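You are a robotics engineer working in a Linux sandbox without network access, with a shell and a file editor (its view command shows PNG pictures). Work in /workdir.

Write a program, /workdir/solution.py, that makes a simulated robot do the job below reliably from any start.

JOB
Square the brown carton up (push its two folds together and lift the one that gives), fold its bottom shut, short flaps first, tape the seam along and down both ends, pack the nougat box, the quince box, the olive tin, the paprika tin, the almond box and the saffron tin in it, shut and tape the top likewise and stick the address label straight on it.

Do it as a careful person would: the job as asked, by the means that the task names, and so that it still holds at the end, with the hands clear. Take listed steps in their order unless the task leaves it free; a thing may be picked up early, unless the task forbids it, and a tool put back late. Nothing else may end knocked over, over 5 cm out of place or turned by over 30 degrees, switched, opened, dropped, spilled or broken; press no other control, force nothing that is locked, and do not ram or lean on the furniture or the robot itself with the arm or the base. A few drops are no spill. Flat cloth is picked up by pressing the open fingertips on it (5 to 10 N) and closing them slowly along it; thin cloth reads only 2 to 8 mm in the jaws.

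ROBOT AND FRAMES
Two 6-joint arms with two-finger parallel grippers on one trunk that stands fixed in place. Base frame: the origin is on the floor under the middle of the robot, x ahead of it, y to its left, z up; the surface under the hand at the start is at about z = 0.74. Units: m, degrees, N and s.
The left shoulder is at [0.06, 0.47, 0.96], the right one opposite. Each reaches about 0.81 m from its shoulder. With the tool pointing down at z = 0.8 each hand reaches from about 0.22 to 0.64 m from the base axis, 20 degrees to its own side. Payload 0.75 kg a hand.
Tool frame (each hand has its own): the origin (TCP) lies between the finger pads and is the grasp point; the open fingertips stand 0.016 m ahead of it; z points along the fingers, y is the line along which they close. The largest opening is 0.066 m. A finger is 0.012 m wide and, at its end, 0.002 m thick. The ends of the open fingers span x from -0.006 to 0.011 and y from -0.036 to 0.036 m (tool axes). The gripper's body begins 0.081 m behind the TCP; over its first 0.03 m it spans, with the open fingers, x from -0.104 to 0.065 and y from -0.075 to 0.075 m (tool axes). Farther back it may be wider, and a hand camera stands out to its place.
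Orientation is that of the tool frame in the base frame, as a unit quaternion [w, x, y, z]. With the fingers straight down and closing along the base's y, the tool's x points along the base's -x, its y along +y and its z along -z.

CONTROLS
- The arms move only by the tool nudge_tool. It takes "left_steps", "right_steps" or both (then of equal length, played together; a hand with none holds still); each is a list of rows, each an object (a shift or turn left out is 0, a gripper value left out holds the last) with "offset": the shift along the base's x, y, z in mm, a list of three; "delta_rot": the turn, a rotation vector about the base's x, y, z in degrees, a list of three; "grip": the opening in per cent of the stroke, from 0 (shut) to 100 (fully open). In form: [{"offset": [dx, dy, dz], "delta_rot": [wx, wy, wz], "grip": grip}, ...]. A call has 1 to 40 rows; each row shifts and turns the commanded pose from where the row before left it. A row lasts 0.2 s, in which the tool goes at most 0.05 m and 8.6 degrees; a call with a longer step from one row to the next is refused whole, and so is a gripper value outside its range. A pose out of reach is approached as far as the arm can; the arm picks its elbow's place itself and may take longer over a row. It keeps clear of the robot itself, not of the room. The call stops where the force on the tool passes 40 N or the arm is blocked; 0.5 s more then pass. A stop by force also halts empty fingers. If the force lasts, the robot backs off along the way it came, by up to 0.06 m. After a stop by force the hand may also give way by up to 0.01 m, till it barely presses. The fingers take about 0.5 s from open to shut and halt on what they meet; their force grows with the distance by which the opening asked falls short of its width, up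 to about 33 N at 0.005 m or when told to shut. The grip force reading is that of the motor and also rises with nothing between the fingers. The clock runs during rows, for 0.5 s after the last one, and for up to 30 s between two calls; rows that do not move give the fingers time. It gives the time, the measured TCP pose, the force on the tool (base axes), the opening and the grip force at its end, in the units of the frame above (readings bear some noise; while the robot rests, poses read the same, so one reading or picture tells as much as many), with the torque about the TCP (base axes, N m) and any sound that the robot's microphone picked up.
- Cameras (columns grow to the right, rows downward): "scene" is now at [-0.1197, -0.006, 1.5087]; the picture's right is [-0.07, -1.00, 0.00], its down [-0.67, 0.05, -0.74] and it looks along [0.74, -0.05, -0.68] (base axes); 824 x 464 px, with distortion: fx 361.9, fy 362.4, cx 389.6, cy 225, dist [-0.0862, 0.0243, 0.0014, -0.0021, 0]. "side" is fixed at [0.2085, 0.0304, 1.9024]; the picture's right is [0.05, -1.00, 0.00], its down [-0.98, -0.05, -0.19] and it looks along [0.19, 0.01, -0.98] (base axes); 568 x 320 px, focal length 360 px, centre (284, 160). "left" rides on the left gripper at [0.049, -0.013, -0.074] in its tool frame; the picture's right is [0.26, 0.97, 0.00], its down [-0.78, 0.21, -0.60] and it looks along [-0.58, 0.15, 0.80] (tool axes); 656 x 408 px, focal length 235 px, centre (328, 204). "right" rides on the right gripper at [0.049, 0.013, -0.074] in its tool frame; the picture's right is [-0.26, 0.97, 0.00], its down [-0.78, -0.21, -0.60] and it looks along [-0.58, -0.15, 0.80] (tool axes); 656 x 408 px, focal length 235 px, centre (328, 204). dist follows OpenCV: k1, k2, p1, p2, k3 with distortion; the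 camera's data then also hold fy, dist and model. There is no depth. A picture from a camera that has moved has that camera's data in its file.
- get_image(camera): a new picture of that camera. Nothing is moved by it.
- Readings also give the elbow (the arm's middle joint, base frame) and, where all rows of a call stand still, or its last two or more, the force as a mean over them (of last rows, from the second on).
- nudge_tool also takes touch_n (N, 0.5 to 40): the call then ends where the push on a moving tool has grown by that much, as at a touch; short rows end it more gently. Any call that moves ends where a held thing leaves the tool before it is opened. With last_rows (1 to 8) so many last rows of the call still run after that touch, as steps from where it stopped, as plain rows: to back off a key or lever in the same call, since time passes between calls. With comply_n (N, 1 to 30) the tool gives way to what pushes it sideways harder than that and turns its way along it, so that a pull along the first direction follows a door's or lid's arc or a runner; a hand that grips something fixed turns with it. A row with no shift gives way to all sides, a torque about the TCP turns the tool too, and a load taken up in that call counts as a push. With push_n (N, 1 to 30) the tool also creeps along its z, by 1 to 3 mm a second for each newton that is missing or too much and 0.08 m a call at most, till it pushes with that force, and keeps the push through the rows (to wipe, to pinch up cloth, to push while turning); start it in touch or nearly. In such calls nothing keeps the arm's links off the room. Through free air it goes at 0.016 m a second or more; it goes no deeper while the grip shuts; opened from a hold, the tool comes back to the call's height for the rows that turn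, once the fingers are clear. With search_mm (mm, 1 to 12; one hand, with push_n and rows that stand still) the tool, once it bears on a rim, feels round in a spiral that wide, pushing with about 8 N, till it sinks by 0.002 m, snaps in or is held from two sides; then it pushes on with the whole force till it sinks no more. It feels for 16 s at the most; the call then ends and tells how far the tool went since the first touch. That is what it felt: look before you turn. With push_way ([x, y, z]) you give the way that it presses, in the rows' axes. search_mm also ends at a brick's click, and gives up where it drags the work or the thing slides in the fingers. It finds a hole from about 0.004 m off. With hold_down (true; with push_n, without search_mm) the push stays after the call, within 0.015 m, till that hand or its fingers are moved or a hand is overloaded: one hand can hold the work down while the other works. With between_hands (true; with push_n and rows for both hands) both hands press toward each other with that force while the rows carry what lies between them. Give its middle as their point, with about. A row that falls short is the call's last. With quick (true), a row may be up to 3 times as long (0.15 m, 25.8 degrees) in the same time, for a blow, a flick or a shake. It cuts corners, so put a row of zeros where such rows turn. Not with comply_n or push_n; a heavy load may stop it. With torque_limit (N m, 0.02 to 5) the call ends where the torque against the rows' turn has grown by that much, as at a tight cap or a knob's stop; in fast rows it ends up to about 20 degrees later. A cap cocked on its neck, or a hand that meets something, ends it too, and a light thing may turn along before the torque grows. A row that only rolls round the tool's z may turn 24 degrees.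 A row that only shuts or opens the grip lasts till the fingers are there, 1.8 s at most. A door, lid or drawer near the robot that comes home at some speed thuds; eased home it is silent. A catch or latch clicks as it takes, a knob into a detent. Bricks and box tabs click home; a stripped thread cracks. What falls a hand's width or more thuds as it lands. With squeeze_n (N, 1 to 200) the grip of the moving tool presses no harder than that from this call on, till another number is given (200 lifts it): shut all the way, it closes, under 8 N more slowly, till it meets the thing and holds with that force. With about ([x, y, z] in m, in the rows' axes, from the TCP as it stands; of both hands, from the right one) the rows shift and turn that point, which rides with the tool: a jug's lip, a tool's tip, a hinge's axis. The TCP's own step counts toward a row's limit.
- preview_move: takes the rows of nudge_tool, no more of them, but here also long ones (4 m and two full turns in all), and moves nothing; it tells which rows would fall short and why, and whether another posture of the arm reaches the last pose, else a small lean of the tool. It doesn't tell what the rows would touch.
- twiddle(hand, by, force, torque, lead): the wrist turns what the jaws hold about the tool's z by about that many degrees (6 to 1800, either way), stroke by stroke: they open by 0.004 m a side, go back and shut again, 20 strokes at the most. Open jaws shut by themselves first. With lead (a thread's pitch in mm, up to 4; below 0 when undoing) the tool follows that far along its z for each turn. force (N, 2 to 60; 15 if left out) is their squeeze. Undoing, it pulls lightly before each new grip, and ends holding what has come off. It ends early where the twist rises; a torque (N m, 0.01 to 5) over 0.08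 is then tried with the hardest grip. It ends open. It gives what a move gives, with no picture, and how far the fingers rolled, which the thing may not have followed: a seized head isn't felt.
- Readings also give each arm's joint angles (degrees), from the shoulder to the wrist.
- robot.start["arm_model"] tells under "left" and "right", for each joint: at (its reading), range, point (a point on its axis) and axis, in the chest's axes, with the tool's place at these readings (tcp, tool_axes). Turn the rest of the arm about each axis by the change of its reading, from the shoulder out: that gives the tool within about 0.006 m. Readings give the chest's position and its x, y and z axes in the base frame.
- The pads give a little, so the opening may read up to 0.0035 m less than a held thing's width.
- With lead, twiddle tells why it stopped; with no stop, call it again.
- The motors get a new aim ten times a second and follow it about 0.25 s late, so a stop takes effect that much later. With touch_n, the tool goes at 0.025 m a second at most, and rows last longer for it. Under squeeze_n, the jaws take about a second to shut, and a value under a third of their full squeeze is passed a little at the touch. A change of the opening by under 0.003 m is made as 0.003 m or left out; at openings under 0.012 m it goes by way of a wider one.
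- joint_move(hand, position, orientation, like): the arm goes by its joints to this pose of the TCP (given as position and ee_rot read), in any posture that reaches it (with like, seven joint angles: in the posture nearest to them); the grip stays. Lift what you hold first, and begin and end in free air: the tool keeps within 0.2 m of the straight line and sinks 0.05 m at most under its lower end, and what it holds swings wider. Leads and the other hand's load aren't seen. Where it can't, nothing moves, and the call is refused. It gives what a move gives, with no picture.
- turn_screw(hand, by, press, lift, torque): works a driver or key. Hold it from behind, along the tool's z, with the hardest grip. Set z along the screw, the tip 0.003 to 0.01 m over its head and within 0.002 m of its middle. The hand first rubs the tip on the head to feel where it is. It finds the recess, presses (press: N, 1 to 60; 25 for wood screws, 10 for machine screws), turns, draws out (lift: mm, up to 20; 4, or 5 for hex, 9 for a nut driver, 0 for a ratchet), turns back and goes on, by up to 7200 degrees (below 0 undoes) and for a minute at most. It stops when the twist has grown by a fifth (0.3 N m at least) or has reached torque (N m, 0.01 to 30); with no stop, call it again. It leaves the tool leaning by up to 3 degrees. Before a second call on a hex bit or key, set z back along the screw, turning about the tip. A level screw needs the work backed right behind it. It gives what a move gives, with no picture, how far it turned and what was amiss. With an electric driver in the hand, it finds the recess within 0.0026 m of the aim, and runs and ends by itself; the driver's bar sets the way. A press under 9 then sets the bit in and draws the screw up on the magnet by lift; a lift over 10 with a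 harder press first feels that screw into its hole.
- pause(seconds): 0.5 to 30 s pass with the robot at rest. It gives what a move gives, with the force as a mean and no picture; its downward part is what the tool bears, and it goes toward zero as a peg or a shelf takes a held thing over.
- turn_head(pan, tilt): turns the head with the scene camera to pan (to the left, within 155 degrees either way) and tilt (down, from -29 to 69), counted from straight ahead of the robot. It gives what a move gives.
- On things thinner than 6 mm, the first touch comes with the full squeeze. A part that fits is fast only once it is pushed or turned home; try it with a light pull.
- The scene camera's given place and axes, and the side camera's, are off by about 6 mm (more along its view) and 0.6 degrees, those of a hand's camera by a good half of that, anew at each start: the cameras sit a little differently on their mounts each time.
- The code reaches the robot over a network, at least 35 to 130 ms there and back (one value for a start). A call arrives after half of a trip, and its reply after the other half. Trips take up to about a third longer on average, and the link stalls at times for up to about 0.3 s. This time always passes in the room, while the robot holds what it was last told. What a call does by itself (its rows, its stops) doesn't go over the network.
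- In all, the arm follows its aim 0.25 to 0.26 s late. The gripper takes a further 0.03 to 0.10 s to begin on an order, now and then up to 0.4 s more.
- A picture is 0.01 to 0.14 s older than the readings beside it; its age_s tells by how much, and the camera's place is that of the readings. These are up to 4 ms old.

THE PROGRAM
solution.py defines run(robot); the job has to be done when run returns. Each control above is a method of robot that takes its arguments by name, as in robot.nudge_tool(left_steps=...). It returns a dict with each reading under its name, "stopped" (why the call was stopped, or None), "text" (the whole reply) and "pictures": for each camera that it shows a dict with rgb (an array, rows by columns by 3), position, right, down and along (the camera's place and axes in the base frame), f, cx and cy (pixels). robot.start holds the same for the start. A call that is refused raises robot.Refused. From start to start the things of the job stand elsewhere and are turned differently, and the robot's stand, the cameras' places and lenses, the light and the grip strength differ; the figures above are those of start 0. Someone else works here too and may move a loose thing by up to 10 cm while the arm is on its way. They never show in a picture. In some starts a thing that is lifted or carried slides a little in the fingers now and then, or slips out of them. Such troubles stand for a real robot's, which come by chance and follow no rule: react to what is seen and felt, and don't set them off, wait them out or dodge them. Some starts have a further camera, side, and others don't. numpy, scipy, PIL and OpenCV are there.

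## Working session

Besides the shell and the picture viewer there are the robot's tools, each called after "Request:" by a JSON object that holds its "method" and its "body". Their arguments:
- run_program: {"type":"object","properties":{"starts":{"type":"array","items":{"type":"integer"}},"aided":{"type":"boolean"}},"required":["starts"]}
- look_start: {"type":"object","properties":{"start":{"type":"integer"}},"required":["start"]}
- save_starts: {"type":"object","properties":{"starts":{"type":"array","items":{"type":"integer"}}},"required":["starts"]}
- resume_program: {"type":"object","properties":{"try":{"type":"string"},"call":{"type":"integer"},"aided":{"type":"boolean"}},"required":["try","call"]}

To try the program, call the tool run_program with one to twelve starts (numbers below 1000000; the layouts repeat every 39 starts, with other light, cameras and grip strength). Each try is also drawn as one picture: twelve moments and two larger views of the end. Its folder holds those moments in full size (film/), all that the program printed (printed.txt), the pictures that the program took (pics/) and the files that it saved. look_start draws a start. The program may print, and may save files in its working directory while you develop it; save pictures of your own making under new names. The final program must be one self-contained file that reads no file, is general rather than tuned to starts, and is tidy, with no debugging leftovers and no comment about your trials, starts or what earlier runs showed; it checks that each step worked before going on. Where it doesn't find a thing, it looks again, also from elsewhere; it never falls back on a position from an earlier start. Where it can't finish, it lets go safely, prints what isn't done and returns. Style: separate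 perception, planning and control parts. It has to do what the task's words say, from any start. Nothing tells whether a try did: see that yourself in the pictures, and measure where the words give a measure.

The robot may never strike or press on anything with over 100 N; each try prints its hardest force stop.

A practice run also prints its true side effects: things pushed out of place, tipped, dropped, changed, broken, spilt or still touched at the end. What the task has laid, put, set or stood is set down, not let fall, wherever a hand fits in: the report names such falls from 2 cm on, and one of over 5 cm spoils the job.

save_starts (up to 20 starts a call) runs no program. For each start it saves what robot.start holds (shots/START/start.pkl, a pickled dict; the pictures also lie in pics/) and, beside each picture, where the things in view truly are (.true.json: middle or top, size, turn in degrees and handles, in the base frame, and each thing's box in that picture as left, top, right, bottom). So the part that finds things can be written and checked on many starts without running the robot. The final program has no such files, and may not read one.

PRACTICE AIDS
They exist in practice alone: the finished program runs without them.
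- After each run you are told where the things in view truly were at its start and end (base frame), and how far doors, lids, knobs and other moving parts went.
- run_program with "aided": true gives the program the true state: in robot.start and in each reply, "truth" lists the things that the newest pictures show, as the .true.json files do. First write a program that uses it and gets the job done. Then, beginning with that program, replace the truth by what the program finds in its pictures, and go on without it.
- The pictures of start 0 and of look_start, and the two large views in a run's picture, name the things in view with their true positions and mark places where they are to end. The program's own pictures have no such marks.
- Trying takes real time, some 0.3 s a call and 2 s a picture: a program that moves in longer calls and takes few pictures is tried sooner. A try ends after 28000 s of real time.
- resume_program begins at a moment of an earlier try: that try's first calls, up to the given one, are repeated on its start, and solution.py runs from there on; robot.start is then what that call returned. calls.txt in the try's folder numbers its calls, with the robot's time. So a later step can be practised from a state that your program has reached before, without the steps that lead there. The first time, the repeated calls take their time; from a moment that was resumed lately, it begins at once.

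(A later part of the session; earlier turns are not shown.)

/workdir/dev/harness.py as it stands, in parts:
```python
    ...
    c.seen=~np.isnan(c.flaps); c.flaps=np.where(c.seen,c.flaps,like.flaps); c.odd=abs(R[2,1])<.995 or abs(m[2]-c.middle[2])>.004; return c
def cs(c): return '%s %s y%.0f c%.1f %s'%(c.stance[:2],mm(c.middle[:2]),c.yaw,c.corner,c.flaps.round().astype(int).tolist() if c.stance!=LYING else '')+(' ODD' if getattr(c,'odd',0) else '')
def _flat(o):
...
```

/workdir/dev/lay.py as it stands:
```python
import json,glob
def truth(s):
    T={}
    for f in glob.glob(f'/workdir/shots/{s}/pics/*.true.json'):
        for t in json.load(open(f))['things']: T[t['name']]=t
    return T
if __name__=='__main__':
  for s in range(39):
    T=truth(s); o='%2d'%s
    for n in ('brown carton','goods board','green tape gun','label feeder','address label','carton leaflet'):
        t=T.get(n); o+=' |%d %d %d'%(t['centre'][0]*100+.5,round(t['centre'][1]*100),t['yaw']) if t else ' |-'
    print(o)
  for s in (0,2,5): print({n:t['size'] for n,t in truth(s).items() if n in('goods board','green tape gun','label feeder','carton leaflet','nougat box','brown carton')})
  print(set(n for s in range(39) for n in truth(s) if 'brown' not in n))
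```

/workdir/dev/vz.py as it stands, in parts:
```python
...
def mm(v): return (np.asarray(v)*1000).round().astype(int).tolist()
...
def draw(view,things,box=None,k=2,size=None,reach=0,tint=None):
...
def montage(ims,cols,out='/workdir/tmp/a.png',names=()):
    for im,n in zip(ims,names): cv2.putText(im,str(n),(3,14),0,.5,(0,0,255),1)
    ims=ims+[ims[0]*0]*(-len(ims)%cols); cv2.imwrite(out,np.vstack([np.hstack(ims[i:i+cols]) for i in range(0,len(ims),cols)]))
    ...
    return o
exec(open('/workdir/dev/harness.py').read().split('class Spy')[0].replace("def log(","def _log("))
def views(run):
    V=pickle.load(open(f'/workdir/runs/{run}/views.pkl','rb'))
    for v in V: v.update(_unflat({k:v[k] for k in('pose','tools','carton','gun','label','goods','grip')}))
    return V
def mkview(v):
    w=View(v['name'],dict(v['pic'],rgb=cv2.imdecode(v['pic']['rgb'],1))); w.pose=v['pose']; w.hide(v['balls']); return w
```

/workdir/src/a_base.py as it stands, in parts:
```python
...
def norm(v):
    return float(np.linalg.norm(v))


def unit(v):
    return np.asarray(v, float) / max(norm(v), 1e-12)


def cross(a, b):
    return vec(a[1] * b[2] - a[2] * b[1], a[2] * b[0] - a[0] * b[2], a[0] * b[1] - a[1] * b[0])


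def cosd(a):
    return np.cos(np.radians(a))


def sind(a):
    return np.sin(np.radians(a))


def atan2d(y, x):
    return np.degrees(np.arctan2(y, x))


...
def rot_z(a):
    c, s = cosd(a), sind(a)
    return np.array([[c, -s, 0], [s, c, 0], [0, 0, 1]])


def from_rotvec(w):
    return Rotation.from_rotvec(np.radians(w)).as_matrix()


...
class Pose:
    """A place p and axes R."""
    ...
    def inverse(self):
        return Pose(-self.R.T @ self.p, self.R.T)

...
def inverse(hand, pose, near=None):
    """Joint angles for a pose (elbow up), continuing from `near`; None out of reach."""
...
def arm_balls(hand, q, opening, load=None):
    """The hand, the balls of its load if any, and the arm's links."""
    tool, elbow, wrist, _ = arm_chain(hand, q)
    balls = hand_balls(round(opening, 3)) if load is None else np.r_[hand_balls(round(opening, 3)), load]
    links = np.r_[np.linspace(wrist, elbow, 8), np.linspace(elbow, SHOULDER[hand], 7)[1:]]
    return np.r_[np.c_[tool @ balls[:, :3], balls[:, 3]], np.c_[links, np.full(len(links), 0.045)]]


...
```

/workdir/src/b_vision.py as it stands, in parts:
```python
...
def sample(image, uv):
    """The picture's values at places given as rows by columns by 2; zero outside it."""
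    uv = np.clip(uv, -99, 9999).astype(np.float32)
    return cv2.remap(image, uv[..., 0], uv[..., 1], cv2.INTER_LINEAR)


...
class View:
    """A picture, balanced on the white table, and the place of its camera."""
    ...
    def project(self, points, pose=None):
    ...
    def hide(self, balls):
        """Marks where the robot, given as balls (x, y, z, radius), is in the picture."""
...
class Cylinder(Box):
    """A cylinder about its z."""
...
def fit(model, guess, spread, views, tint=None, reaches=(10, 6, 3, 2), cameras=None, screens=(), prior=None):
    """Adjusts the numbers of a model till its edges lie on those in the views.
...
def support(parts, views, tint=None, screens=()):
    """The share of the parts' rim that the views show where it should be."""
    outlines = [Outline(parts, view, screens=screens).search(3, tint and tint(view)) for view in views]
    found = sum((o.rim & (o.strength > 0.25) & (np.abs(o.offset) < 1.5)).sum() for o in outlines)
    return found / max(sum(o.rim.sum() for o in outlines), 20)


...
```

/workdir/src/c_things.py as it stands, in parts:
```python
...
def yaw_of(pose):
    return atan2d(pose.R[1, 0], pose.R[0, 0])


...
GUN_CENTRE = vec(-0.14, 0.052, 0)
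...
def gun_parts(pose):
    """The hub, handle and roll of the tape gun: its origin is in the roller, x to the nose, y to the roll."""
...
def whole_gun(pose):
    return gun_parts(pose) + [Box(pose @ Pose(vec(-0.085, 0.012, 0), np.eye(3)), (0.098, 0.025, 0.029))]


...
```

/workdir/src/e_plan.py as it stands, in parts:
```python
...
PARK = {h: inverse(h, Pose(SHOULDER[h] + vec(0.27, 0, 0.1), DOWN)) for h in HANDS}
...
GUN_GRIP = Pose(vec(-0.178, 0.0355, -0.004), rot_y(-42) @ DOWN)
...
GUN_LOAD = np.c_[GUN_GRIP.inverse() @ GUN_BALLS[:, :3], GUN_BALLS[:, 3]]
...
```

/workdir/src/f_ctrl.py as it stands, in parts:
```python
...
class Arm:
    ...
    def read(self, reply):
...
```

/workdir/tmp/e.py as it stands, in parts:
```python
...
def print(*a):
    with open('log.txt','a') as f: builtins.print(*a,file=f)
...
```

```bash
cd /workdir && tail -42 runs/073_start17/log.txt | cut -c1-220; tail -26 runs/073_start3/log.txt | cut -c1-220; export PYTHONPATH=dev:$PYTHONPATH OMP_NUM_THREADS=1; python3 - <<'E'
from vz import *
for run in ('073_start17','073_start3'):
    V=views(run)
    for i,v in enumerate(V):
        if v['n']>135: print(run,i,v['n'],v['name'],v['by'][:2],[k for k in v['T'] if 'tape' in k])
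E
```

```text
  fold_short_flaps 104 on [391, 0] y-90 c87.3 [78, 2, 78, -2] d [0, -1] -0.9 -0.3
  line_up 107 on [391, 0] y-90 c87.3 [78, 0, 78, 0] d [0, -1] -0.8 -0.2
  t240 fold_short_flaps l:[391, 87, 906] sh[0, 1, 3] F[1, -6, 8] w29.6 r:[390, -90, 906] sh[1, 1, 3] F[1, 4, 10] w30.4
  t256 fold_short_flaps l:[392, 88, 906] sh[0, -1, 3] F[0, -6, 7] w29.6 r:[391, -90, 906] sh[1, 1, 3] F[-1, 3, 7] w30.4
  held on [391, 0] y-90 c87.3 [138, 0, 133, 0]
  t258 fold_short_flaps l:[393, 92, 940] sh[-1, 0, -4] F[3, -4, 0] w29.6 r:[393, -94, 938] sh[-2, 2, -2] F[3, 4, 0] w30.4
  fold_short_flaps 120 on [392, 0] y-90 c87.3 [83, 3, 80, -3] d [0, -1] -0.7 -0.4
  line_up 123 on [392, 0] y-90 c87.3 [83, 0, 80, 0] d [0, -1] -0.5 -0.3
  t281 fold_short_flaps l:[391, 87, 906] sh[1, 0, 3] F[0, -4, 6] w29.6 r:[391, -88, 907] sh[1, -1, 2] F[0, 3, 8] w30.4
  t298 fold_short_flaps l:[392, 89, 905] sh[0, -1, 4] F[0, -3, 4] w29.6 r:[391, -88, 906] sh[1, -1, 3] F[1, 6, 8] w30.4
  held on [391, 0] y-90 c87.2 [133, 0, 135, 0]
  t300 fold_short_flaps l:[395, 90, 941] sh[-2, 1, -5] F[4, -5, 1] w29.6 r:[394, -95, 937] sh[-2, 2, -1] F[2, 4, 0] w30.4
  fold_short_flaps 136 on [392, 0] y-90 c87.3 [83, 2, 82, -3] d [0, -1] -0.9 -0.2
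  line_up 138 on [392, 0] y90 c87.3 [82, 0, 83, 0] d [0, -1] -0.9 -0.2
  t319 shift_to l:[337, 33, 966] sh[-2, 0, 0] F[-3, 5, 0] w2.3
  shift_to 145 on [376, -26] y34 c87.3 [82, -2, 83, 0] d [0, -1] -0.7 0.7
  line_up 148 on [376, -26] y34 c87.3 [82, 0, 83, 0] d [-1, -1] -0.6 0.8
  t342 shut_long_flaps l:[359, -4, 928] sh[0, 0, 1] F[-3, 4, 7] w0.0 r:[403, -63, 929] sh[-13, 10, 0] F[4, -3, 10] w0.0
  <lambda> 154 on [378, -31] y33 c89.7 [90, 44, 90, 90] d [-1, -2] -1.5 1.4
  t350 shut_long_flaps l:[323, -63, 927] sh[0, 0, 2] F[0, 0, 21] w65.8
  shut_long_flaps 158 on [377, -30] y33 c89.7 [90, 90, 90, 90] d [-1, 0] -0.4 0.4
== taping the bottom call 158 t353
  t370 take_gun r:[386, -285, 864] sh[-1, 2, 1] F[0, 0, -6] w21.8
  t389 tape r:[358, -45, 1089] sh[-9, 2, 0] F[12, 9, 4] w23.4
  pin 183 on [375, -30] y32 c89.7 [90, 90, 90, 90] d [1, 0] -0.7 0.1
  t394 pin l:[312, -3, 927] sh[-1, 0, 1] F[-1, 0, 20] w12.0
  t400 tape r:[181, -144, 1059] sh[2, 1, 4] F[4, 2, 0] w23.1
  t402 tape r:[168, -150, 1045] sh[0, -2, -13] F[0, -1, 6] w23.1
  t404 tape r:[177, -147, 1016] sh[-7, -4, -24] F[-2, 0, 10] w25.5
  t407 tape r:[175, -148, 1127] sh[0, 0, -2] F[-2, -2, -6] w22.4
  t423 put_gun_back r:[383, -284, 763] sh[3, 1, 2] F[-1, -1, -2] w22.1
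  green tape gun 203  [-3, -1, 0] 0 tilt 0
  tape 205 on [375, -29] y32 c89.7 [90, 69, 90, 90] d [-4, -1] -0.9 2.1
Traceback (most recent call last):
  File "solution.py", line 2389, in run
    job.snap(steps[job.done][0]); steps[job.done][1](); job.done+=1
                                  
  File "solution.py", line 2159, in tape
    raise Failure("the tape does not hold the flaps")
<run_path>.Failure: the tape does not hold the flaps

cpu 11
  line_up 129 on [374, -27] y32 c87.8 [84, -1, 84, 0] d [0, -1] -0.1 0.7
  t308 shut_long_flaps l:[358, -3, 927] sh[-1, -2, 2] F[-4, 8, 9] w0.0 r:[402, -62, 928] sh[-14, 8, 1] F[5, -2, 7] w0.0
  <lambda> 136 on [378, -32] y31 c89.4 [90, 45, 90, 90] d [0, 0] -0.2 0.2
  t318 shut_long_flaps l:[323, -62, 927] sh[1, 0, 1] F[-1, 3, 21] w65.5
  shut_long_flaps 143 on [376, -29] y31 c89.4 [90, 90, 90, 90] d [0, -1] -0.4 0.8
== taping the bottom call 143 t321
  t338 take_gun r:[353, -342, 865] sh[0, 1, 0] F[1, 1, -5] w21.7
  t355 tape r:[360, -45, 1086] sh[-12, 4, 3] F[12, 8, 3] w23.6
  pin 170 on [375, -28] y30 c89.3 [90, 90, 90, 90] d [1, -1] -0.1 0.2
  t361 pin l:[312, -1, 927] sh[0, 0, 1] F[-1, 0, 21] w11.8
  t367 tape r:[180, -139, 1056] sh[2, 1, 7] F[2, 2, -1] w23.6
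  t369 tape r:[166, -146, 1041] sh[0, -1, -9] F[-2, 0, 7] w23.6
  t371 tape r:[174, -141, 1013] sh[-6, -4, -21] F[-2, 0, 12] w26.0
  t374 tape r:[173, -143, 1126] sh[0, 1, -1] F[-1, -2, -6] w22.3
  t391 put_gun_back r:[351, -344, 763] sh[1, 3, 2] F[-3, 0, 0] w22.3
  green tape gun 194  [2, 1, 0] 1 tilt 0
  tape 196 on [375, -26] y30 c89.3 [90, 14, 90, 90] d [1, -1] -0.1 0.8
Traceback (most recent call last):
  File "solution.py", line 2389, in run
    job.snap(steps[job.done][0]); steps[job.done][1](); job.done+=1
                                  
  File "solution.py", line 2159, in tape
    raise Failure("the tape does not hold the flaps")
<run_path>.Failure: the tape does not hold the flaps

cpu 10
073_start17 37 136 scene ['see_carton', 'see_carton'] ['green tape gun']
073_start17 38 138 scene ['see_carton', 'see_carton'] []
073_start17 39 145 scene ['see_carton', 'see_carton'] ['green tape gun']
073_start17 40 148 scene ['see_carton', 'see_carton'] []
073_start17 41 154 scene ['see_carton', 'see_carton'] []
073_start17 42 158 scene ['see_carton', 'see_carton'] []
073_start17 43 162 scene ['see_gun', 'line_up'] ['green tape gun']
073_start17 44 163 right ['see_gun', 'line_up'] ['green tape gun']
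073_start17 45 174 scene ['see_gun_in_hand', 'tape'] ['green tape gun']
073_start17 46 175 right ['see_gun_in_hand', 'tape'] ['green tape gun']
073_start17 47 183 scene ['see_carton', 'see_carton'] ['green tape gun']
073_start17 48 186 scene ['see_gun_in_hand', 'tape'] ['green tape gun']
073_start17 49 187 right ['see_gun_in_hand', 'tape'] ['green tape gun']
073_start17 50 190 scene ['see_gun_in_hand', 'tape'] ['green tape gun']
073_start17 51 191 right ['see_gun_in_hand', 'tape'] ['green tape gun']
073_start17 52 203 right ['look_closely', 'see_gun_closely'] ['green tape gun']
073_start17 53 205 scene ['see_carton', 'see_carton'] ['green tape gun']
073_start3 36 136 scene ['see_carton', 'see_carton'] []
073_start3 37 143 scene ['see_carton', 'see_carton'] []
073_start3 38 147 scene ['see_gun', 'line_up'] ['green tape gun']
073_start3 39 148 right ['see_gun', 'line_up'] ['green tape gun']
073_start3 40 161 scene ['see_gun_in_hand', 'tape'] ['green tape gun']
073_start3 41 162 right ['see_gun_in_hand', 'tape'] ['green tape gun']
073_start3 42 170 scene ['see_carton', 'see_carton'] ['green tape gun']
073_start3 43 173 scene ['see_gun_in_hand', 'tape'] ['green tape gun']
073_start3 44 174 right ['see_gun_in_hand', 'tape'] ['green tape gun']
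073_start3 45 177 scene ['see_gun_in_hand', 'tape'] ['green tape gun']
073_start3 46 178 right ['see_gun_in_hand', 'tape'] ['green tape gun']
073_start3 47 194 right ['look_closely', 'see_gun_closely'] ['green tape gun']
073_start3 48 196 scene ['see_carton', 'see_carton'] ['green tape gun']
```

```bash
cd /workdir && grep -n "def tape" -A48 tmp/steps.py | cut -c1-260 | head -120
```

```text
118:def tape_far(b):
119-    top,t,left=seam(b); p=top-t*.135-Z*.045; wall=top-t*(.108+.012)-Z*.045
120-    jgo(b,'right',gunpose(p+Z*.095,60,t)@GR,free=False)
121-    gun_move(b,[(wall-t*.015+Z*.095,0*t,60),(wall-t*.015,0*t,60)],t,step=.02,free=True); b.settle('right')
122-    gun_move(b,[(wall,0*t,60),(wall,t*3,60),(wall+Z*.04,t*3,60)]+[(top-t*.108+(-t*cosd(a)+Z*sind(a))*.012,(t*cosd(a)*2-Z*sind(a)*4),60) for a in (0,30,60,90)]+[(top-t*.04+Z*.012,-Z*4,56)],t)
123-def pin(b):
124-    top,t,left=seam(b); H=hold_pose(top,t,left,.04,.053,-15,45)
125-    b.go(left=[b.left.goal,b.left.goal+Z*.015+left*.03,H+Z*.012],push={'left':0*Z}); top,t,left=seam(b); H=hold_pose(top,t,left,.04,.053,-15,45)
126-    b.go(left=[H+Z*.004,H,H],push={'left':[0*Z,-Z*3,wrench(-Z*15,H.R[:,2]*TIP)]},free=False,say=True)
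127-def roll_path(m,w,m2,start=186,up=.002):
128-    u=cross(w,Z); c0=m+Z*up; c1=m2-Z*up; L=[];R=[]
129-    keys=[(0,0,c0[2],4),(0,0,.89,4)]+[(a/180,a,np.interp(a,(0,25,90,180),(.905,.918,.91,.85)),np.interp(a,(110,180),(4,10))) for a in range(0,181,10)]+[(1,180,.81,13),(1,180,c1[2]-.004,13)]
130-    for s,a,z,tilt in keys:
131-        c=(c0+(c1-c0)*s)*vec(1,1,0)+Z*z
132-        L.append(corner_at(c+w*.073,frame(-w,y=rot(w,start+a)@u)@rot_y(tilt))); R.append(corner_at(c-w*.073-Z*.009,frame(w,x=-Z)@rot_y(35)))
133-    return {'left':L,'right':R}
134-def put_gun(b):
135-    G=Pose(vec(.424,-.265,.769),rot_z(0))@Pose(vec(.14,-.052,0),np.eye(3)); P=G@GR; back=-P.R[:,2]
136-    b.go(right=b.right.goal+Z*.02-Y*.06,push={'right':Z*2.8},free=False); print(b.travel({'right':flip(inverse('right',P+Z*.2))},free=False),b.right.q)
137-    b.go(right=P+Z*.02,push={'right':wrench(Z*2.8,G@vec(-.12,.052,0)-P.p)}); b.settle('right'); b.go(right=[P+Z*.003,P],push={'right':[b.right.push,NO_PUSH]},step=.006,free=False,say=True)
138-    b.grip('right',.036); b.go(right=[P+back*.03,P+back*.06+Z*.1]); b.T={}; b.pic('side'); print(b.T.get('green tape gun'))
139-def turn_over(b,m2):
140-    K,th,fl=truth_carton(b); m,u,w=box(K,th); w=w*np.sign(w[1]); N={'left':w,'right':-w}
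141-    P=roll_path(m,w,m2); print(solve('left',P['left'],True),solve('right',P['right']),[mm(min((p@HAND_HULL)[:,2].min() for p in P[h])) for h in HANDS])
142-    q={h:inverse(h,P[h][0]+N[h]*.035+Z*.01) for h in HANDS}; q['left']=flip(q['left']); print(q)
143-    up={h:q[h]-vec(0,10,5,0,0,0) for h in HANDS}; print([mm(forward(h,up[h]).p) for h in HANDS]); print(b.travel(up,grip={'left':.066,'right':0}),b.travel(q)); b.move({h:P[h][0]+N[h]*.012 for h in HANDS}); b.settle(*HANDS); b.say(*HANDS)
144-    F=lambda h,p,f:wrench(-N[h]*f,p.R[:,2]*TIP)
145-    b.go(P['left'][0],P['right'][0],step=.004,free=False,say=True)
146-    b.go(P['left'][0],P['right'][0],push={h:F(h,P[h][0],8) for h in HANDS},free=False,say=True); truth_carton(b)
147-    for a,z in ((1,3),(3,8),(8,13),(13,18),(18,22),(22,23)):
148-        if not b.go(P['left'][a:z],P['right'][a:z],push={h:[F(h,p,8) for p in P[h][a:z]] for h in HANDS},step=.012,turn=5,free=False,say=True): return
149-        truth_carton(b)
150-    b.go(P['left'][-1],P['right'][-1],push={h:0*Z for h in HANDS},free=False); b.move({h:[P[h][-1]+N[h]*.02,P[h][-1]+N[h]*.04+Z*.15] for h in HANDS}); truth_carton(b)
151-
152-def upright(b):
153-    K,th,fl=truth_carton(b); m,u,w=box(K,th); u=u*np.sign(u[0]); return m,u,cross(Z,u)
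154-def splay(b,long,A):
155-    m,u,w=upright(b); out={'left':w,'right':-w} if long else {'left':u,'right':-u}; half,hz,tq,tilt=(.0715,.049,.3,-25) if long else (.1065,.045,.15,-8)
156-    def paths(A,tq=tq): return pair(*[fold_path(h,m+Z*hz+out[h]*half,out[h],A,(tilt,tilt),0,.052,tq,x=w if long else -out[h]) for h in HANDS])
157-    p=paths([0]); S={h:p[h][0]-out[h]*.014 for h in HANDS}
158-    q={h:inverse(h,S[h]+Z*.04) for h in HANDS}; print(q); b.travel(q,grip={h:.03 for h in HANDS}); b.move(S); b.settle(*HANDS)
159-    b.go(**paths(list(range(0,A,15))+[A]),step=.008,free=False,say=True); b.insist(*HANDS); b.robot.pause(seconds=4); b.say(*HANDS); truth_carton(b)
160-    b.go(**paths((A-15,A-35,A-55),0),step=.012,free=False); b.move({h:b.arms[h].goal+Z*.06 for h in HANDS}); truth_carton(b)
161-
162-GOODS={'nougat box':(.100,.042,.024),'quince box':(.066,.046,.034),'olive tin':(.066,.044,.030),'paprika tin':(.05,.036,.04),'almond box':(.06,.04,.036),'saffron tin':(.042,.034,.024)}
163-SPOTS={'nougat box':(.055,-.004,.748,0),'quince box':(0,-.028,.744,.012),'olive tin':(-.056,.022,.748,-.012),'paprika tin':(0,.037,.744,-.010),'almond box':(0,-.028,.778,.008),'saffron tin':(0,.035,.784,-.004)}
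164-def pack(b,name,m,u,w,squeeze=10):
165-    L,W,H=GOODS[name]; su,sw,floor,off=SPOTS[name]; g=b.T[name]
166-    rel=at_tips(vec(off,0,H/2-.014),frame(-Z*cosd(12)-X*sind(12),x=X))
--
190:def tape_near(b):
191-    top,t,left=seam(b)
192-    gun_move(b,[(top+t*.03+Z*.012,-Z*4+t*2,48),(top+t*.108+Z*.012,-Z*4+t*2,40),(top+t*.123+Z*.012,t*2,39),(top+t*.125,t*1-Z*2,38),(top+t*.123-Z*.015,-Z*2,38),(top+t*.12-Z*.02,-Z*2-t*3,38),(top+t*.12-Z*.055,-Z*2-t*3,38)],t); gsay(b,GR,'scene')
193-    gun_move(b,[(top+t*.135-Z*.05,0*t,42),(top+t*.145-Z*.02,0*t,44),(top+t*.14+Z*.06,0*t,48)],t,step=.015)
194-
195-def fold2(hinge,inw,stops,R,k,rest=0):
196-    """stops: (angle, radius); k: N m per degree"""
197-    P=[];F=[]; z=R[:,2]; lean=atan2d(z@inw,-z[2])
198-    for a,r in stops:
199-        d=Z*cosd(a)+inw*sind(a); n=Z*sind(a)-inw*cosd(a); p=hinge+d*r
200-        if a<-lean:
201-            n=-(Z*sind(lean)+inw*cosd(lean)); p=hinge+d*.07+z*(.07-r)
202-        P.append(Pose(p-R@vec(.0025,0,TIP)+n*(.0015+.0085*abs(n@R[:,0])+.002*abs(n@R[:,1])),R))
203-        F.append(wrench(-n*k*min(a-rest,.22*max(a,0)+24)/r,z*TIP))
204-    return P,F
205-def short_top(b):
206-    m,u,w=upright(b); out={'left':u,'right':-u}
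207-    R={'left':frame(-Z-w*np.tan(np.radians(20)),x=w),'right':frame(-Z*cosd(22)+u*sind(22),x=u)}
208-    def paths(S,k=.0028): return pair(*[fold2(m+Z*.045+out[h]*.1065,-out[h],S,R[h],k) for h in HANDS])
209-    p=paths([(0,.055)]); S={h:p[h][0]+out[h]*.018 for h in HANDS}
210-    q={h:inverse(h,S[h]+Z*.04) for h in HANDS}; print(q); b.travel(q,grip={h:0 for h in HANDS}); b.move(S); b.settle(*HANDS); b.say(*HANDS)
211-    b.go(**paths([(0,.055),(20,.055),(45,.055)]),step=.006,free=False,say=True); truth_carton(b)
212-    b.go(**paths([(65,.048),(90,.04),(110,.04),(133,.042)]),step=.006,free=False,say=True); b.robot.pause(seconds=8); truth_carton(b)
213-    b.go(**paths([(110,.04),(80,.04),(60,.04)],0),step=.01,free=False); b.move({h:b.arms[h].goal+Z*.06 for h in HANDS}); truth_carton(b)
214-def long_top(b):
215-    m,u,w=upright(b); out={'left':w,'right':-w}
216-    D={'left':w*cosd(25)-u*sind(25),'right':-w}; R={h:frame(-Z*cosd(45)-D[h]*sind(45),x=-Z) for h in HANDS}
217-    def paths(A,k=.0058): return pair(*[fold2(m+Z*.049+out[h]*.0715,-out[h],[(a,.052) for a in A],R[h],k,-73) for h in HANDS])
218-    p=paths([-75]); S={h:p[h][0]+out[h]*.02 for h in HANDS}; B={h:S[h]-S[h].R[:,2]*.035 for h in HANDS}
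219-    print([solve(h,[B[h]+Z*.05,S[h]]+paths(range(-75,91,15))[h]) for h in HANDS])
220-    q={h:inverse(h,B[h]+Z*.05) for h in HANDS}; b.travel(q); b.move({h:[B[h],S[h]] for h in HANDS}); b.settle(*HANDS); b.say(*HANDS)
221-    for A in ((-75,-60,-45,-30),(-15,0,15,30),(50,70,90)): b.go(**paths(A),step=.008,free=False,say=True); K,th,fl=truth_carton(b)
222-    assert min([a for n,a in fl.items() if "top" in n] or [90])>70 or MOCK
223-
224-def pin(b,skew=25):
225-    top,t,left=seam(b); H=hold_pose(top,t,left,.04,.053,skew,45); print(both('left',H))
226-    b.go(left=[b.left.goal,b.left.goal+Z*.015+left*.03,H+Z*.012],push={'left':0*Z}); b.grip('left',.012); top,t,left=seam(b); H=hold_pose(top,t,left,.04,.053,skew,45)
227-    b.go(left=[H+Z*.004,H,H],push={'left':[0*Z,-Z*3,wrench(-Z*15,H.R[:,2]*TIP)]},free=False,say=True)
228:def tape_near(b):
229-    top,t,left=seam(b)
230-    for S in ([(top+t*.03+Z*.012,-Z*4+t*2,48)],[(top+t*.108+Z*.012,-Z*4+t*2,40)],[(top+t*.123+Z*.012,t*2,39),(top+t*.125,t*1-Z*2,38),(top+t*.123-Z*.015,-Z*2,38)],[(top+t*.12-Z*.02,-Z*2-t*3,38),(top+t*.12-Z*.055,-Z*2-t*3,38)]):
231-        gun_move(b,S,t); b.pic('side','scene')
232-    gun_move(b,[(top+t*.135-Z*.05,0*t,42),(top+t*.145-Z*.02,0*t,44),(top+t*.14+Z*.06,0*t,48)],t,step=.015)
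233-def lsay(b,*cams):
234-    b.T.pop('address label',None); b.pic(*(cams or ('scene','side'))); t=b.T.get('address label'); print('   label',t and (mm(t['centre']),mm(t['size']),t['yaw'],t['tilt'],mm(t['foot_top_z'])))
235-def label_pick(b,c,yaw,pitch=35):
236-    h=heading(yaw+90); tip=c-h*.033; opts=[]
237-    for s in (1,-1):
238-        P=at_tips(tip,frame(h*cosd(pitch)-Z*sind(pitch),y=s*Z)); opts.append([P-h*.035+Z*.06,P-h*.035,P,P+h*.023+Z*.057,P+h*.023+Z*.12])
239-    P,q=choose(b,'right',opts,(False,True)); b.travel({'right':q},grip={'right':.03}); b.go(right=P[1]); b.settle('right'); b.go(right=P[2],step=.01); b.settle('right'); b.pic('right')
240-    print(b.grip('right',0,squeeze_n=200)); b.pic('right'); b.go(right=P[3],step=.006,free=False,say=True); lsay(b,'scene','side','right'); b.go(right=P[4],step=.015,say=True); lsay(b,'scene','side','right')
241-    return np.sign(P[0].R[2,1])
242-def label_stick(b,s,pitch=25):
243-    top,t,left=seam(b); u=-t; c=top-left*.034; R=frame(u*cosd(pitch)-Z*sind(pitch),y=s*Z)
244-    P=[at_tips(c+u*(.045-.078*cosd(a))+Z*(.078*sind(a)+.003),R) for a in (30,20,10,0)]; print(solve('right',[P[0]+Z*.06]+P),solve('right',[P[0]+Z*.06]+P,True))
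245-    b.travel({'right':inverse('right',P[0]+Z*.07,b.right.q)}); b.go(right=P[0]+Z*.015); b.settle('right'); lsay(b)
246-    b.go(right=P,step=.005,free=False,say=True); lsay(b,'scene','side','right')
247-    RL=frame(-Z*cosd(35)-left*sind(35),x=-Z); W=lambda a:Pose(c+u*a-RL@vec(.011,0,TIP),RL); f=wrench(-Z*4,RL[:,2]*TIP)
248-    jgo(b,'left',W(.02)+Z*.06,grip={'left':.02}); b.go(left=W(.02)+Z*.008); b.settle('left'); b.go(left=[W(.02),W(.02)],push={'left':[0*Z,f]},step=.004,free=False,say=True); lsay(b,'scene','side','left')
249-    b.grip('right',.008); b.go(right=P[-1]-u*.04+Z*.004,step=.005,free=False,say=True); b.go(right=P[-1]-u*.07+Z*.08); lsay(b,'scene','side','left')
250-    b.go(left=[W(-.03),W(.03)],step=.008,free=False,say=True); b.go(left=[W(.03),W(.03)+Z*.1+left*.05],push={'left':0*Z}); lsay(b,'scene','side','left')
251-
252-GR=GR0; PW,PT=5,7
253:def tape_far(b):
254-    top,t,left=seam(b); p=top-t*.135-Z*.045; wall=top-t*(.108+.012)-Z*.045
255-    jgo(b,'right',gunpose(p+Z*.095,60,t)@GR,free=False)
256-    gun_move(b,[(wall-t*.015+Z*.095,0*t,60),(wall-t*.015,0*t,60)],t,step=.02,free=True); b.settle('right'); gsay(b,GR,'scene','right')
257-    gun_move(b,[(wall,0*t,60),(wall,t*PW,60),(wall+Z*.04,t*PW,60)],t)
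258-    gun_move(b,[(top-t*.108+(-t*cosd(a)+Z*sind(a))*.012,(t*cosd(a)*PW-Z*sind(a)*PT),60) for a in (0,30,60,90)],t)
259-    gun_move(b,[(top-t*.04+Z*.012,-Z*PT,56)],t); gsay(b,GR,'scene','right')
```

```bash
cd /workdir && export PYTHONPATH=dev:$PYTHONPATH OMP_NUM_THREADS=1; python3 - <<'E'
from vz import *
V=views('073_start17')
ims=[]
for i in (45,48,50):
    v=V[i]; g=v['tools']['right']@GUN_GRIP.inverse(); w=mkview(v); w.clear[:]=1
    ims.append(draw(w,[whole_gun(g)[:3]+[Cylinder(g,.012,.025)]],box=(270,130,600,464),size=(500,506)))
for i in (46,49,51):
    v=V[i]; g=v['tools']['right']@GUN_GRIP.inverse(); w=mkview(v); w.clear[:]=1
    ims.append(draw(w,[whole_gun(g)[:3]+[Cylinder(g,.012,.025)]],box=(0,-120,656,544),size=(500,506)))
montage(ims,3)
for run,I in (('073_start17',(45,47,48,50)),('073_start3',(40,42,43,45))):
  V=views(run)
  for i in I:
    v=V[i]; g=v['tools']['right']@GUN_GRIP.inverse(); t=v['T']['green tape gun']
    print(i,mm(g.inverse()@(np.array(t['centre'])+v['off'])),mm(g@GUN_CENTRE),t)
E
```

```text
45 [-129, 53, 4] [471, 27, 1106] {'name': 'green tape gun', 'centre': [0.476, 0.029, 1.097], 'size': [0.307, 0.125, 0.058], 'yaw': 23.0, 'tilt': 85, 'foot_top_z': [0.931, 1.263], 'handles': [[0.42, 0.003, 1.169]]}
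47 [-129, 58, 2] [380, -29, 1067] {'name': 'green tape gun', 'centre': [0.388, -0.023, 1.061], 'size': [0.307, 0.125, 0.058], 'yaw': 34.0, 'tilt': 90, 'foot_top_z': [0.903, 1.219], 'handles': [[0.327, -0.064, 1.122]]}
48 [-131, 58, 4] [217, -127, 1045] {'name': 'green tape gun', 'centre': [0.226, -0.123, 1.044], 'size': [0.307, 0.125, 0.058], 'yaw': 33.0, 'tilt': 89, 'foot_top_z': [0.903, 1.184], 'handles': [[0.154, -0.17, 1.084]]}
50 [-133, 64, 4] [214, -128, 1009] {'name': 'green tape gun', 'centre': [0.224, -0.123, 1.016], 'size': [0.307, 0.125, 0.058], 'yaw': 31.0, 'tilt': 79, 'foot_top_z': [0.902, 1.13], 'handles': [[0.145, -0.175, 1.031]]}
40 [-134, 52, 4] [472, 25, 1105] {'name': 'green tape gun', 'centre': [0.468, 0.023, 1.099], 'size': [0.307, 0.125, 0.058], 'yaw': 22.0, 'tilt': 86, 'foot_top_z': [0.933, 1.265], 'handles': [[0.413, -0.002, 1.172]]}
42 [-133, 58, 1] [380, -29, 1064] {'name': 'green tape gun', 'centre': [0.38, -0.025, 1.061], 'size': [0.307, 0.125, 0.058], 'yaw': 31.0, 'tilt': 90, 'foot_top_z': [0.904, 1.219], 'handles': [[0.317, -0.063, 1.122]]}
43 [-133, 58, 1] [216, -123, 1043] {'name': 'green tape gun', 'centre': [0.215, -0.119, 1.043], 'size': [0.307, 0.125, 0.058], 'yaw': 31.0, 'tilt': 90, 'foot_top_z': [0.904, 1.183], 'handles': [[0.14, -0.163, 1.083]]}
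45 [-137, 64, 1] [211, -123, 1006] {'name': 'green tape gun', 'centre': [0.211, -0.119, 1.015], 'size': [0.307, 0.125, 0.058], 'yaw': 29.0, 'tilt': 79, 'foot_top_z': [0.902, 1.128], 'handles': [[0.131, -0.168, 1.029]]}
```

View /workdir/tmp/a.png

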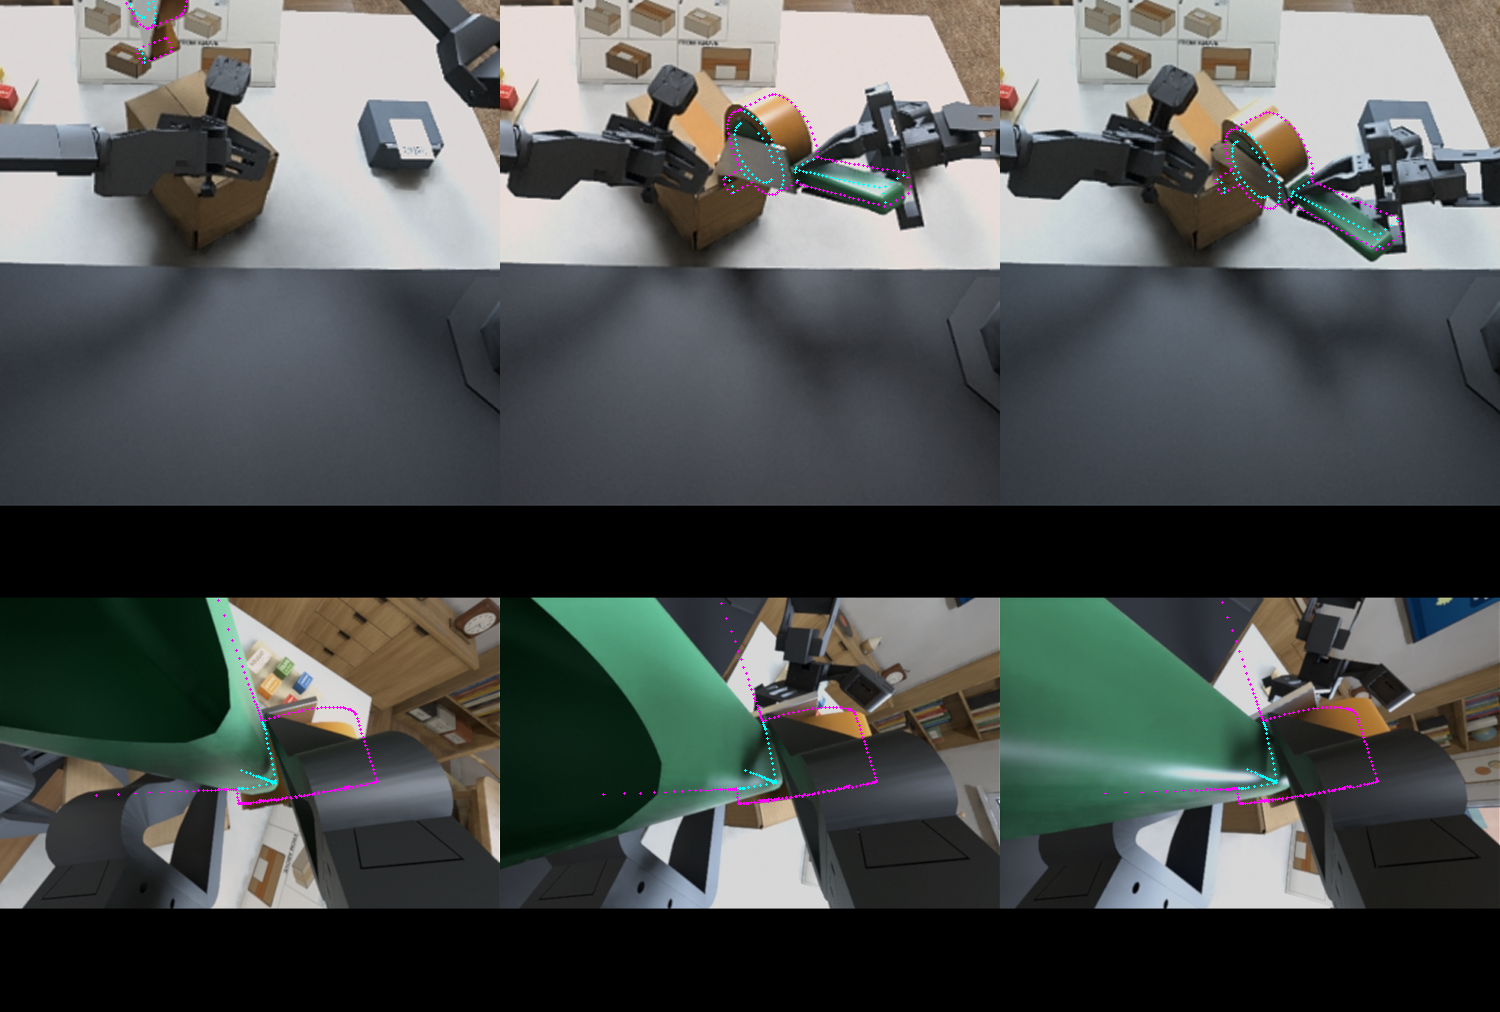

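```bash
cd /workdir && export PYTHONPATH=dev:$PYTHONPATH OMP_NUM_THREADS=1; cat >> dev/vz.py <<'E'
E
python3 - <<'E'
import re
s=open('/workdir/dev/harness.py').read()
s=s.replace("def cs(c):","""def true_gun(t,off=0*Z):
    c=np.array(t['centre'])+off; d=np.array(t['handles'][0])+off-c; way=unit(d*(1,1,0)); p=atan2d(d[2],norm(d[:2]))+10.9
    nose,up=-way*cosd(p)-Z*sind(p),Z*cosd(p)-way*sind(p); R=np.column_stack([nose,up,cross(nose,up)]); return Pose(c-R@GUN_CENTRE,R)
def gs(g,c): d=g.p-c.top; return 'along %d side %d above %d pitch %.0f yaw %.0f'%(*mm([-d@c.u,d@c.w,d[2]]),np.degrees(np.arcsin(-g.R[2,0])),yaw_of(g)-c.yaw)
def cs(c):""")
open('/workdir/dev/harness.py','w').write(s)
E
python3 - <<'E'
from vz import *
for run,I,J in (('073_start17',(45,47,48,50),(43,52)),('073_start3',(40,42,43,45),(38,47))):
  V=views(run)
  print(mm(V[I[0]]['off']))
  for j in J:
    t=V[j]['T']['green tape gun']; print(t['centre'],t['yaw'],t['handles'], mm(V[j]['gun']@GUN_CENTRE-V[j]['off']), mm(rot_z(-t['yaw'])@(np.array(t['handles'][0])-t['centre'])))
  for i in I:
    v=V[i]; g=v['tools']['right']@GUN_GRIP.inverse(); t=v['T']['green tape gun']
    print(i,'read',gs(g,v['carton']),'| true',gs(true_gun(t,v['off']),v['carton']))
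V=views('073_start17'); v=V[52]; w=mkview(v); w.clear[:]=1
montage([draw(w,[[Cylinder(v['gun'],.012,.025)]],box=(0,0,656,408),size=(1100,684))],1)
E
```

```text
[2, -2, 0]
[0.424, -0.265, 0.769] 0.0 [[0.331, -0.282, 0.769]] [421, -265, 769] [-93, -17, 0]
[0.433, -0.262, 0.769] 4.0 [[0.342, -0.287, 0.769]] [421, -265, 769] [-93, -19, 0]
45 read along -136 side -3 above 50 pitch 60 yaw -1 | true along -141 side -9 above 41 pitch 60 yaw -7
47 read along -38 side 0 above 12 pitch 56 yaw -0 | true along -64 side -2 above 11 pitch 51 yaw 2
48 read along 117 side 0 above 4 pitch 42 yaw -0 | true along 92 side -1 above 11 pitch 36 yaw 2
50 read along 99 side 1 above -18 pitch 32 yaw 1 | true along 63 side 1 above 10 pitch 20 yaw 2
[9, 0, 0]
[0.377, -0.317, 0.769] 11.0 [[0.289, -0.352, 0.769]] [377, -316, 769] [-93, -18, 0]
[0.385, -0.315, 0.769] 16.0 [[0.3, -0.357, 0.769]] [377, -316, 769] [-93, -17, 0]
40 read along -135 side -1 above 48 pitch 60 yaw 0 | true along -135 side -7 above 42 pitch 61 yaw -6
42 read along -37 side -1 above 9 pitch 57 yaw -0 | true along -62 side -2 above 11 pitch 51 yaw 1
43 read along 117 side 0 above 1 pitch 42 yaw 0 | true along 93 side -1 above 10 pitch 36 yaw 0
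45 read along 100 side 3 above -22 pitch 33 yaw 1 | true along 66 side 3 above 10 pitch 19 yaw 1
```

View /workdir/tmp/a.png

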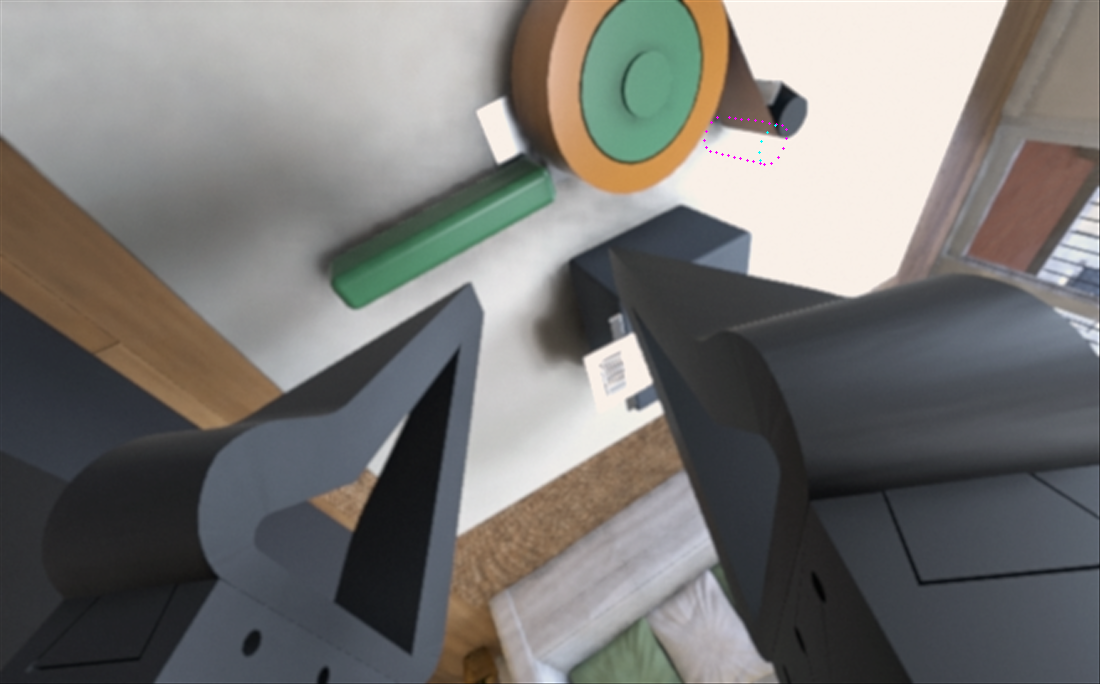

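```bash
cd /workdir && export PYTHONPATH=dev:$PYTHONPATH OMP_NUM_THREADS=1; cat >> src/c_things.py <<'E'
E
cat > tmp/gh.py <<'E'
from vz import *
def bare(v):
    w=View(v['name'],dict(v['pic'],rgb=cv2.imdecode(v['pic']['rgb'],1))); w.pose=v['pose']; b=v['balls']; n=(len(b)-len(GUN_LOAD))//2
    k=n-14; w.hide(np.r_[b[:n+k],b[n+k+len(GUN_LOAD):]] if len(b)>2*len(arm_balls('left',PARK['left'],.02)) else b); return w
def find_held_gun(gun,held_at,view):
    def pose(x): return gun@Pose(held_at+x[:3],from_rotvec(x[3:]))@Pose(-held_at,np.eye(3))
    def model(x): return gun_parts(pose(x))
    x,_=fit(model,np.zeros(6),(.008,.002,.003,1.5,4,5),[view],gun_colours,(10,7,5,3,2,2))
    return pose(x),support(model(x),[view])
if __name__=='__main__':
  ims=[]
  for run,I in (('073_start17',(45,47,48,50)),('073_start3',(40,42,43,45))):
    V=views(run)
    for i in I:
        v=V[i]; g=v['tools']['right']@GUN_GRIP.inverse(); t=true_gun(v['T']['green tape gun'],v['off']); w=bare(v)
        e,sc=find_held_gun(g,GUN_GRIP.p,w)
        print(i,'est',gs(e,v['carton']),'%.2f'%sc,'| true',gs(t,v['carton']))
        ims.append(draw(w,[gun_parts(e)+[Cylinder(e,.012,.025)]],size=(400,400)))
  montage(ims,4)
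E
python3 tmp/gh.py
```

```text
45 est along -131 side -7 above 50 pitch 61 yaw -3 0.53 | true along -141 side -9 above 41 pitch 60 yaw -7
47 est along -44 side 10 above 15 pitch 54 yaw 5 0.39 | true along -64 side -2 above 11 pitch 51 yaw 2
48 est along 134 side 1 above 3 pitch 46 yaw 1 0.31 | true along 92 side -1 above 11 pitch 36 yaw 2
50 est along 83 side -1 above -5 pitch 26 yaw -1 0.46 | true along 63 side 1 above 10 pitch 20 yaw 2
40 est along -133 side -3 above 51 pitch 60 yaw -1 0.41 | true along -135 side -7 above 42 pitch 61 yaw -6
42 est along -28 side -8 above 10 pitch 59 yaw -4 0.44 | true along -62 side -2 above 11 pitch 51 yaw 1
43 est along 99 side 1 above 11 pitch 36 yaw 0 0.63 | true along 93 side -1 above 10 pitch 36 yaw 0
45 est along 84 side -2 above -6 pitch 25 yaw -1 0.43 | true along 66 side 3 above 10 pitch 19 yaw 1
```

View /workdir/tmp/a.png

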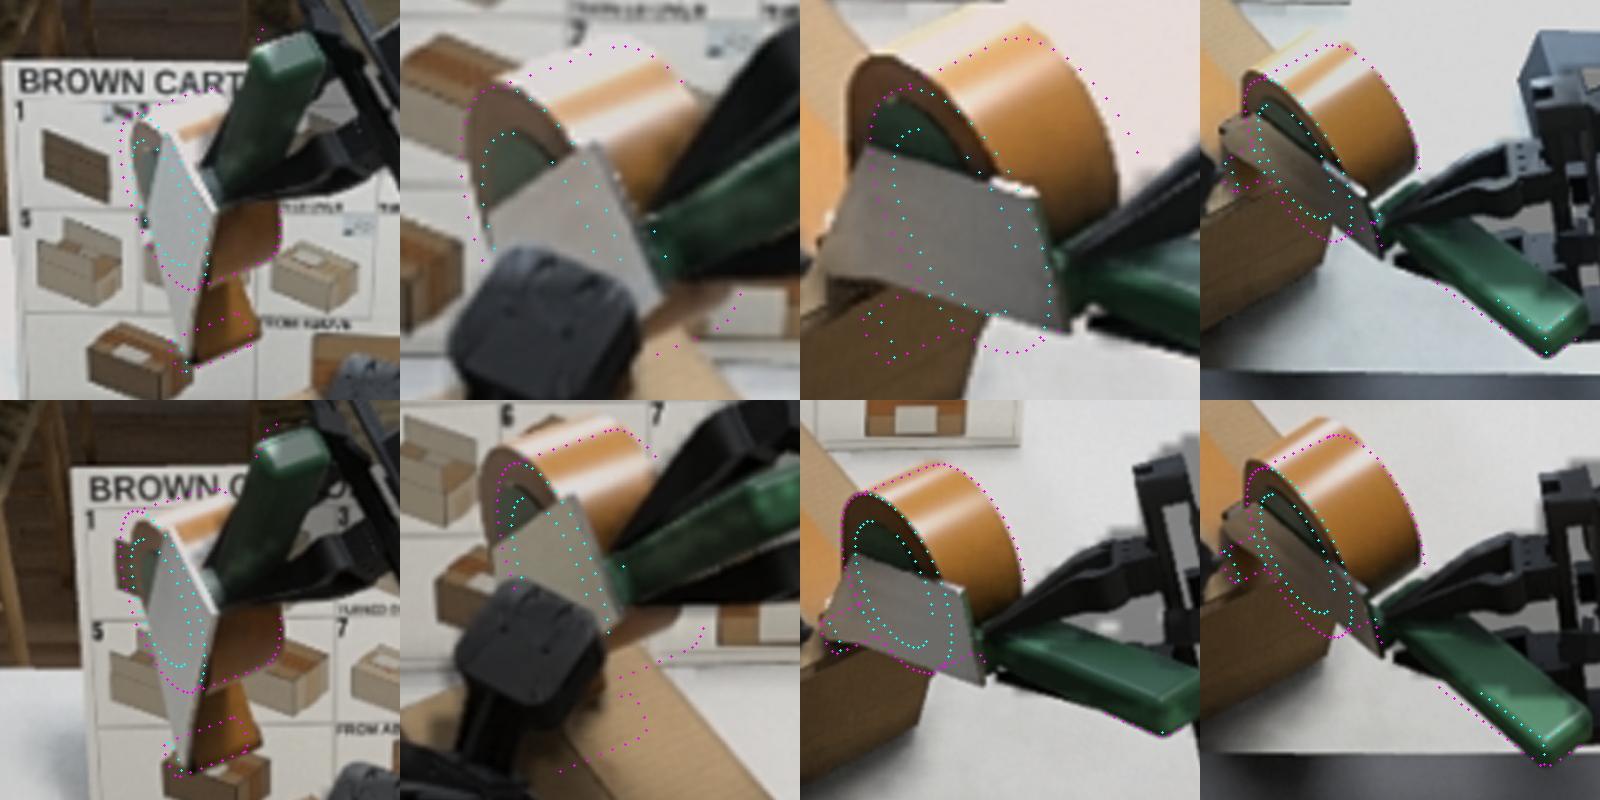

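```bash
cd /workdir && export PYTHONPATH=dev:$PYTHONPATH OMP_NUM_THREADS=1; python3 - <<'E'
from vz import *
ims=[]
for run,I in (('073_start17',(48,50)),('073_start3',(43,45))):
    V=views(run)
    for i in I:
        v=V[i]; t=true_gun(v['T']['green tape gun'],v['off']); w=mkview(v)
        P=np.stack(np.meshgrid(np.arange(-.31,.04,.0005),np.arange(.13,-.04,-.0005),[-.028]),-1)[:,:,0]
        im=np.uint8(np.clip(sample(w.rgb,w.project(t@P))*260,0,255))[...,::-1].copy()
        for x in range(-300,41,20): cv2.line(im,((x+310)*2,0),((x+310)*2,8 if x%100 else 340),(0,0,255),1)
        for y in range(-20,121,20): cv2.line(im,(0,(130-y)*2),(8 if y%100 else 700,(130-y)*2),(0,0,255),1)
        ims.append(im)
montage(ims,2)
E
```

```text
(no output)
```

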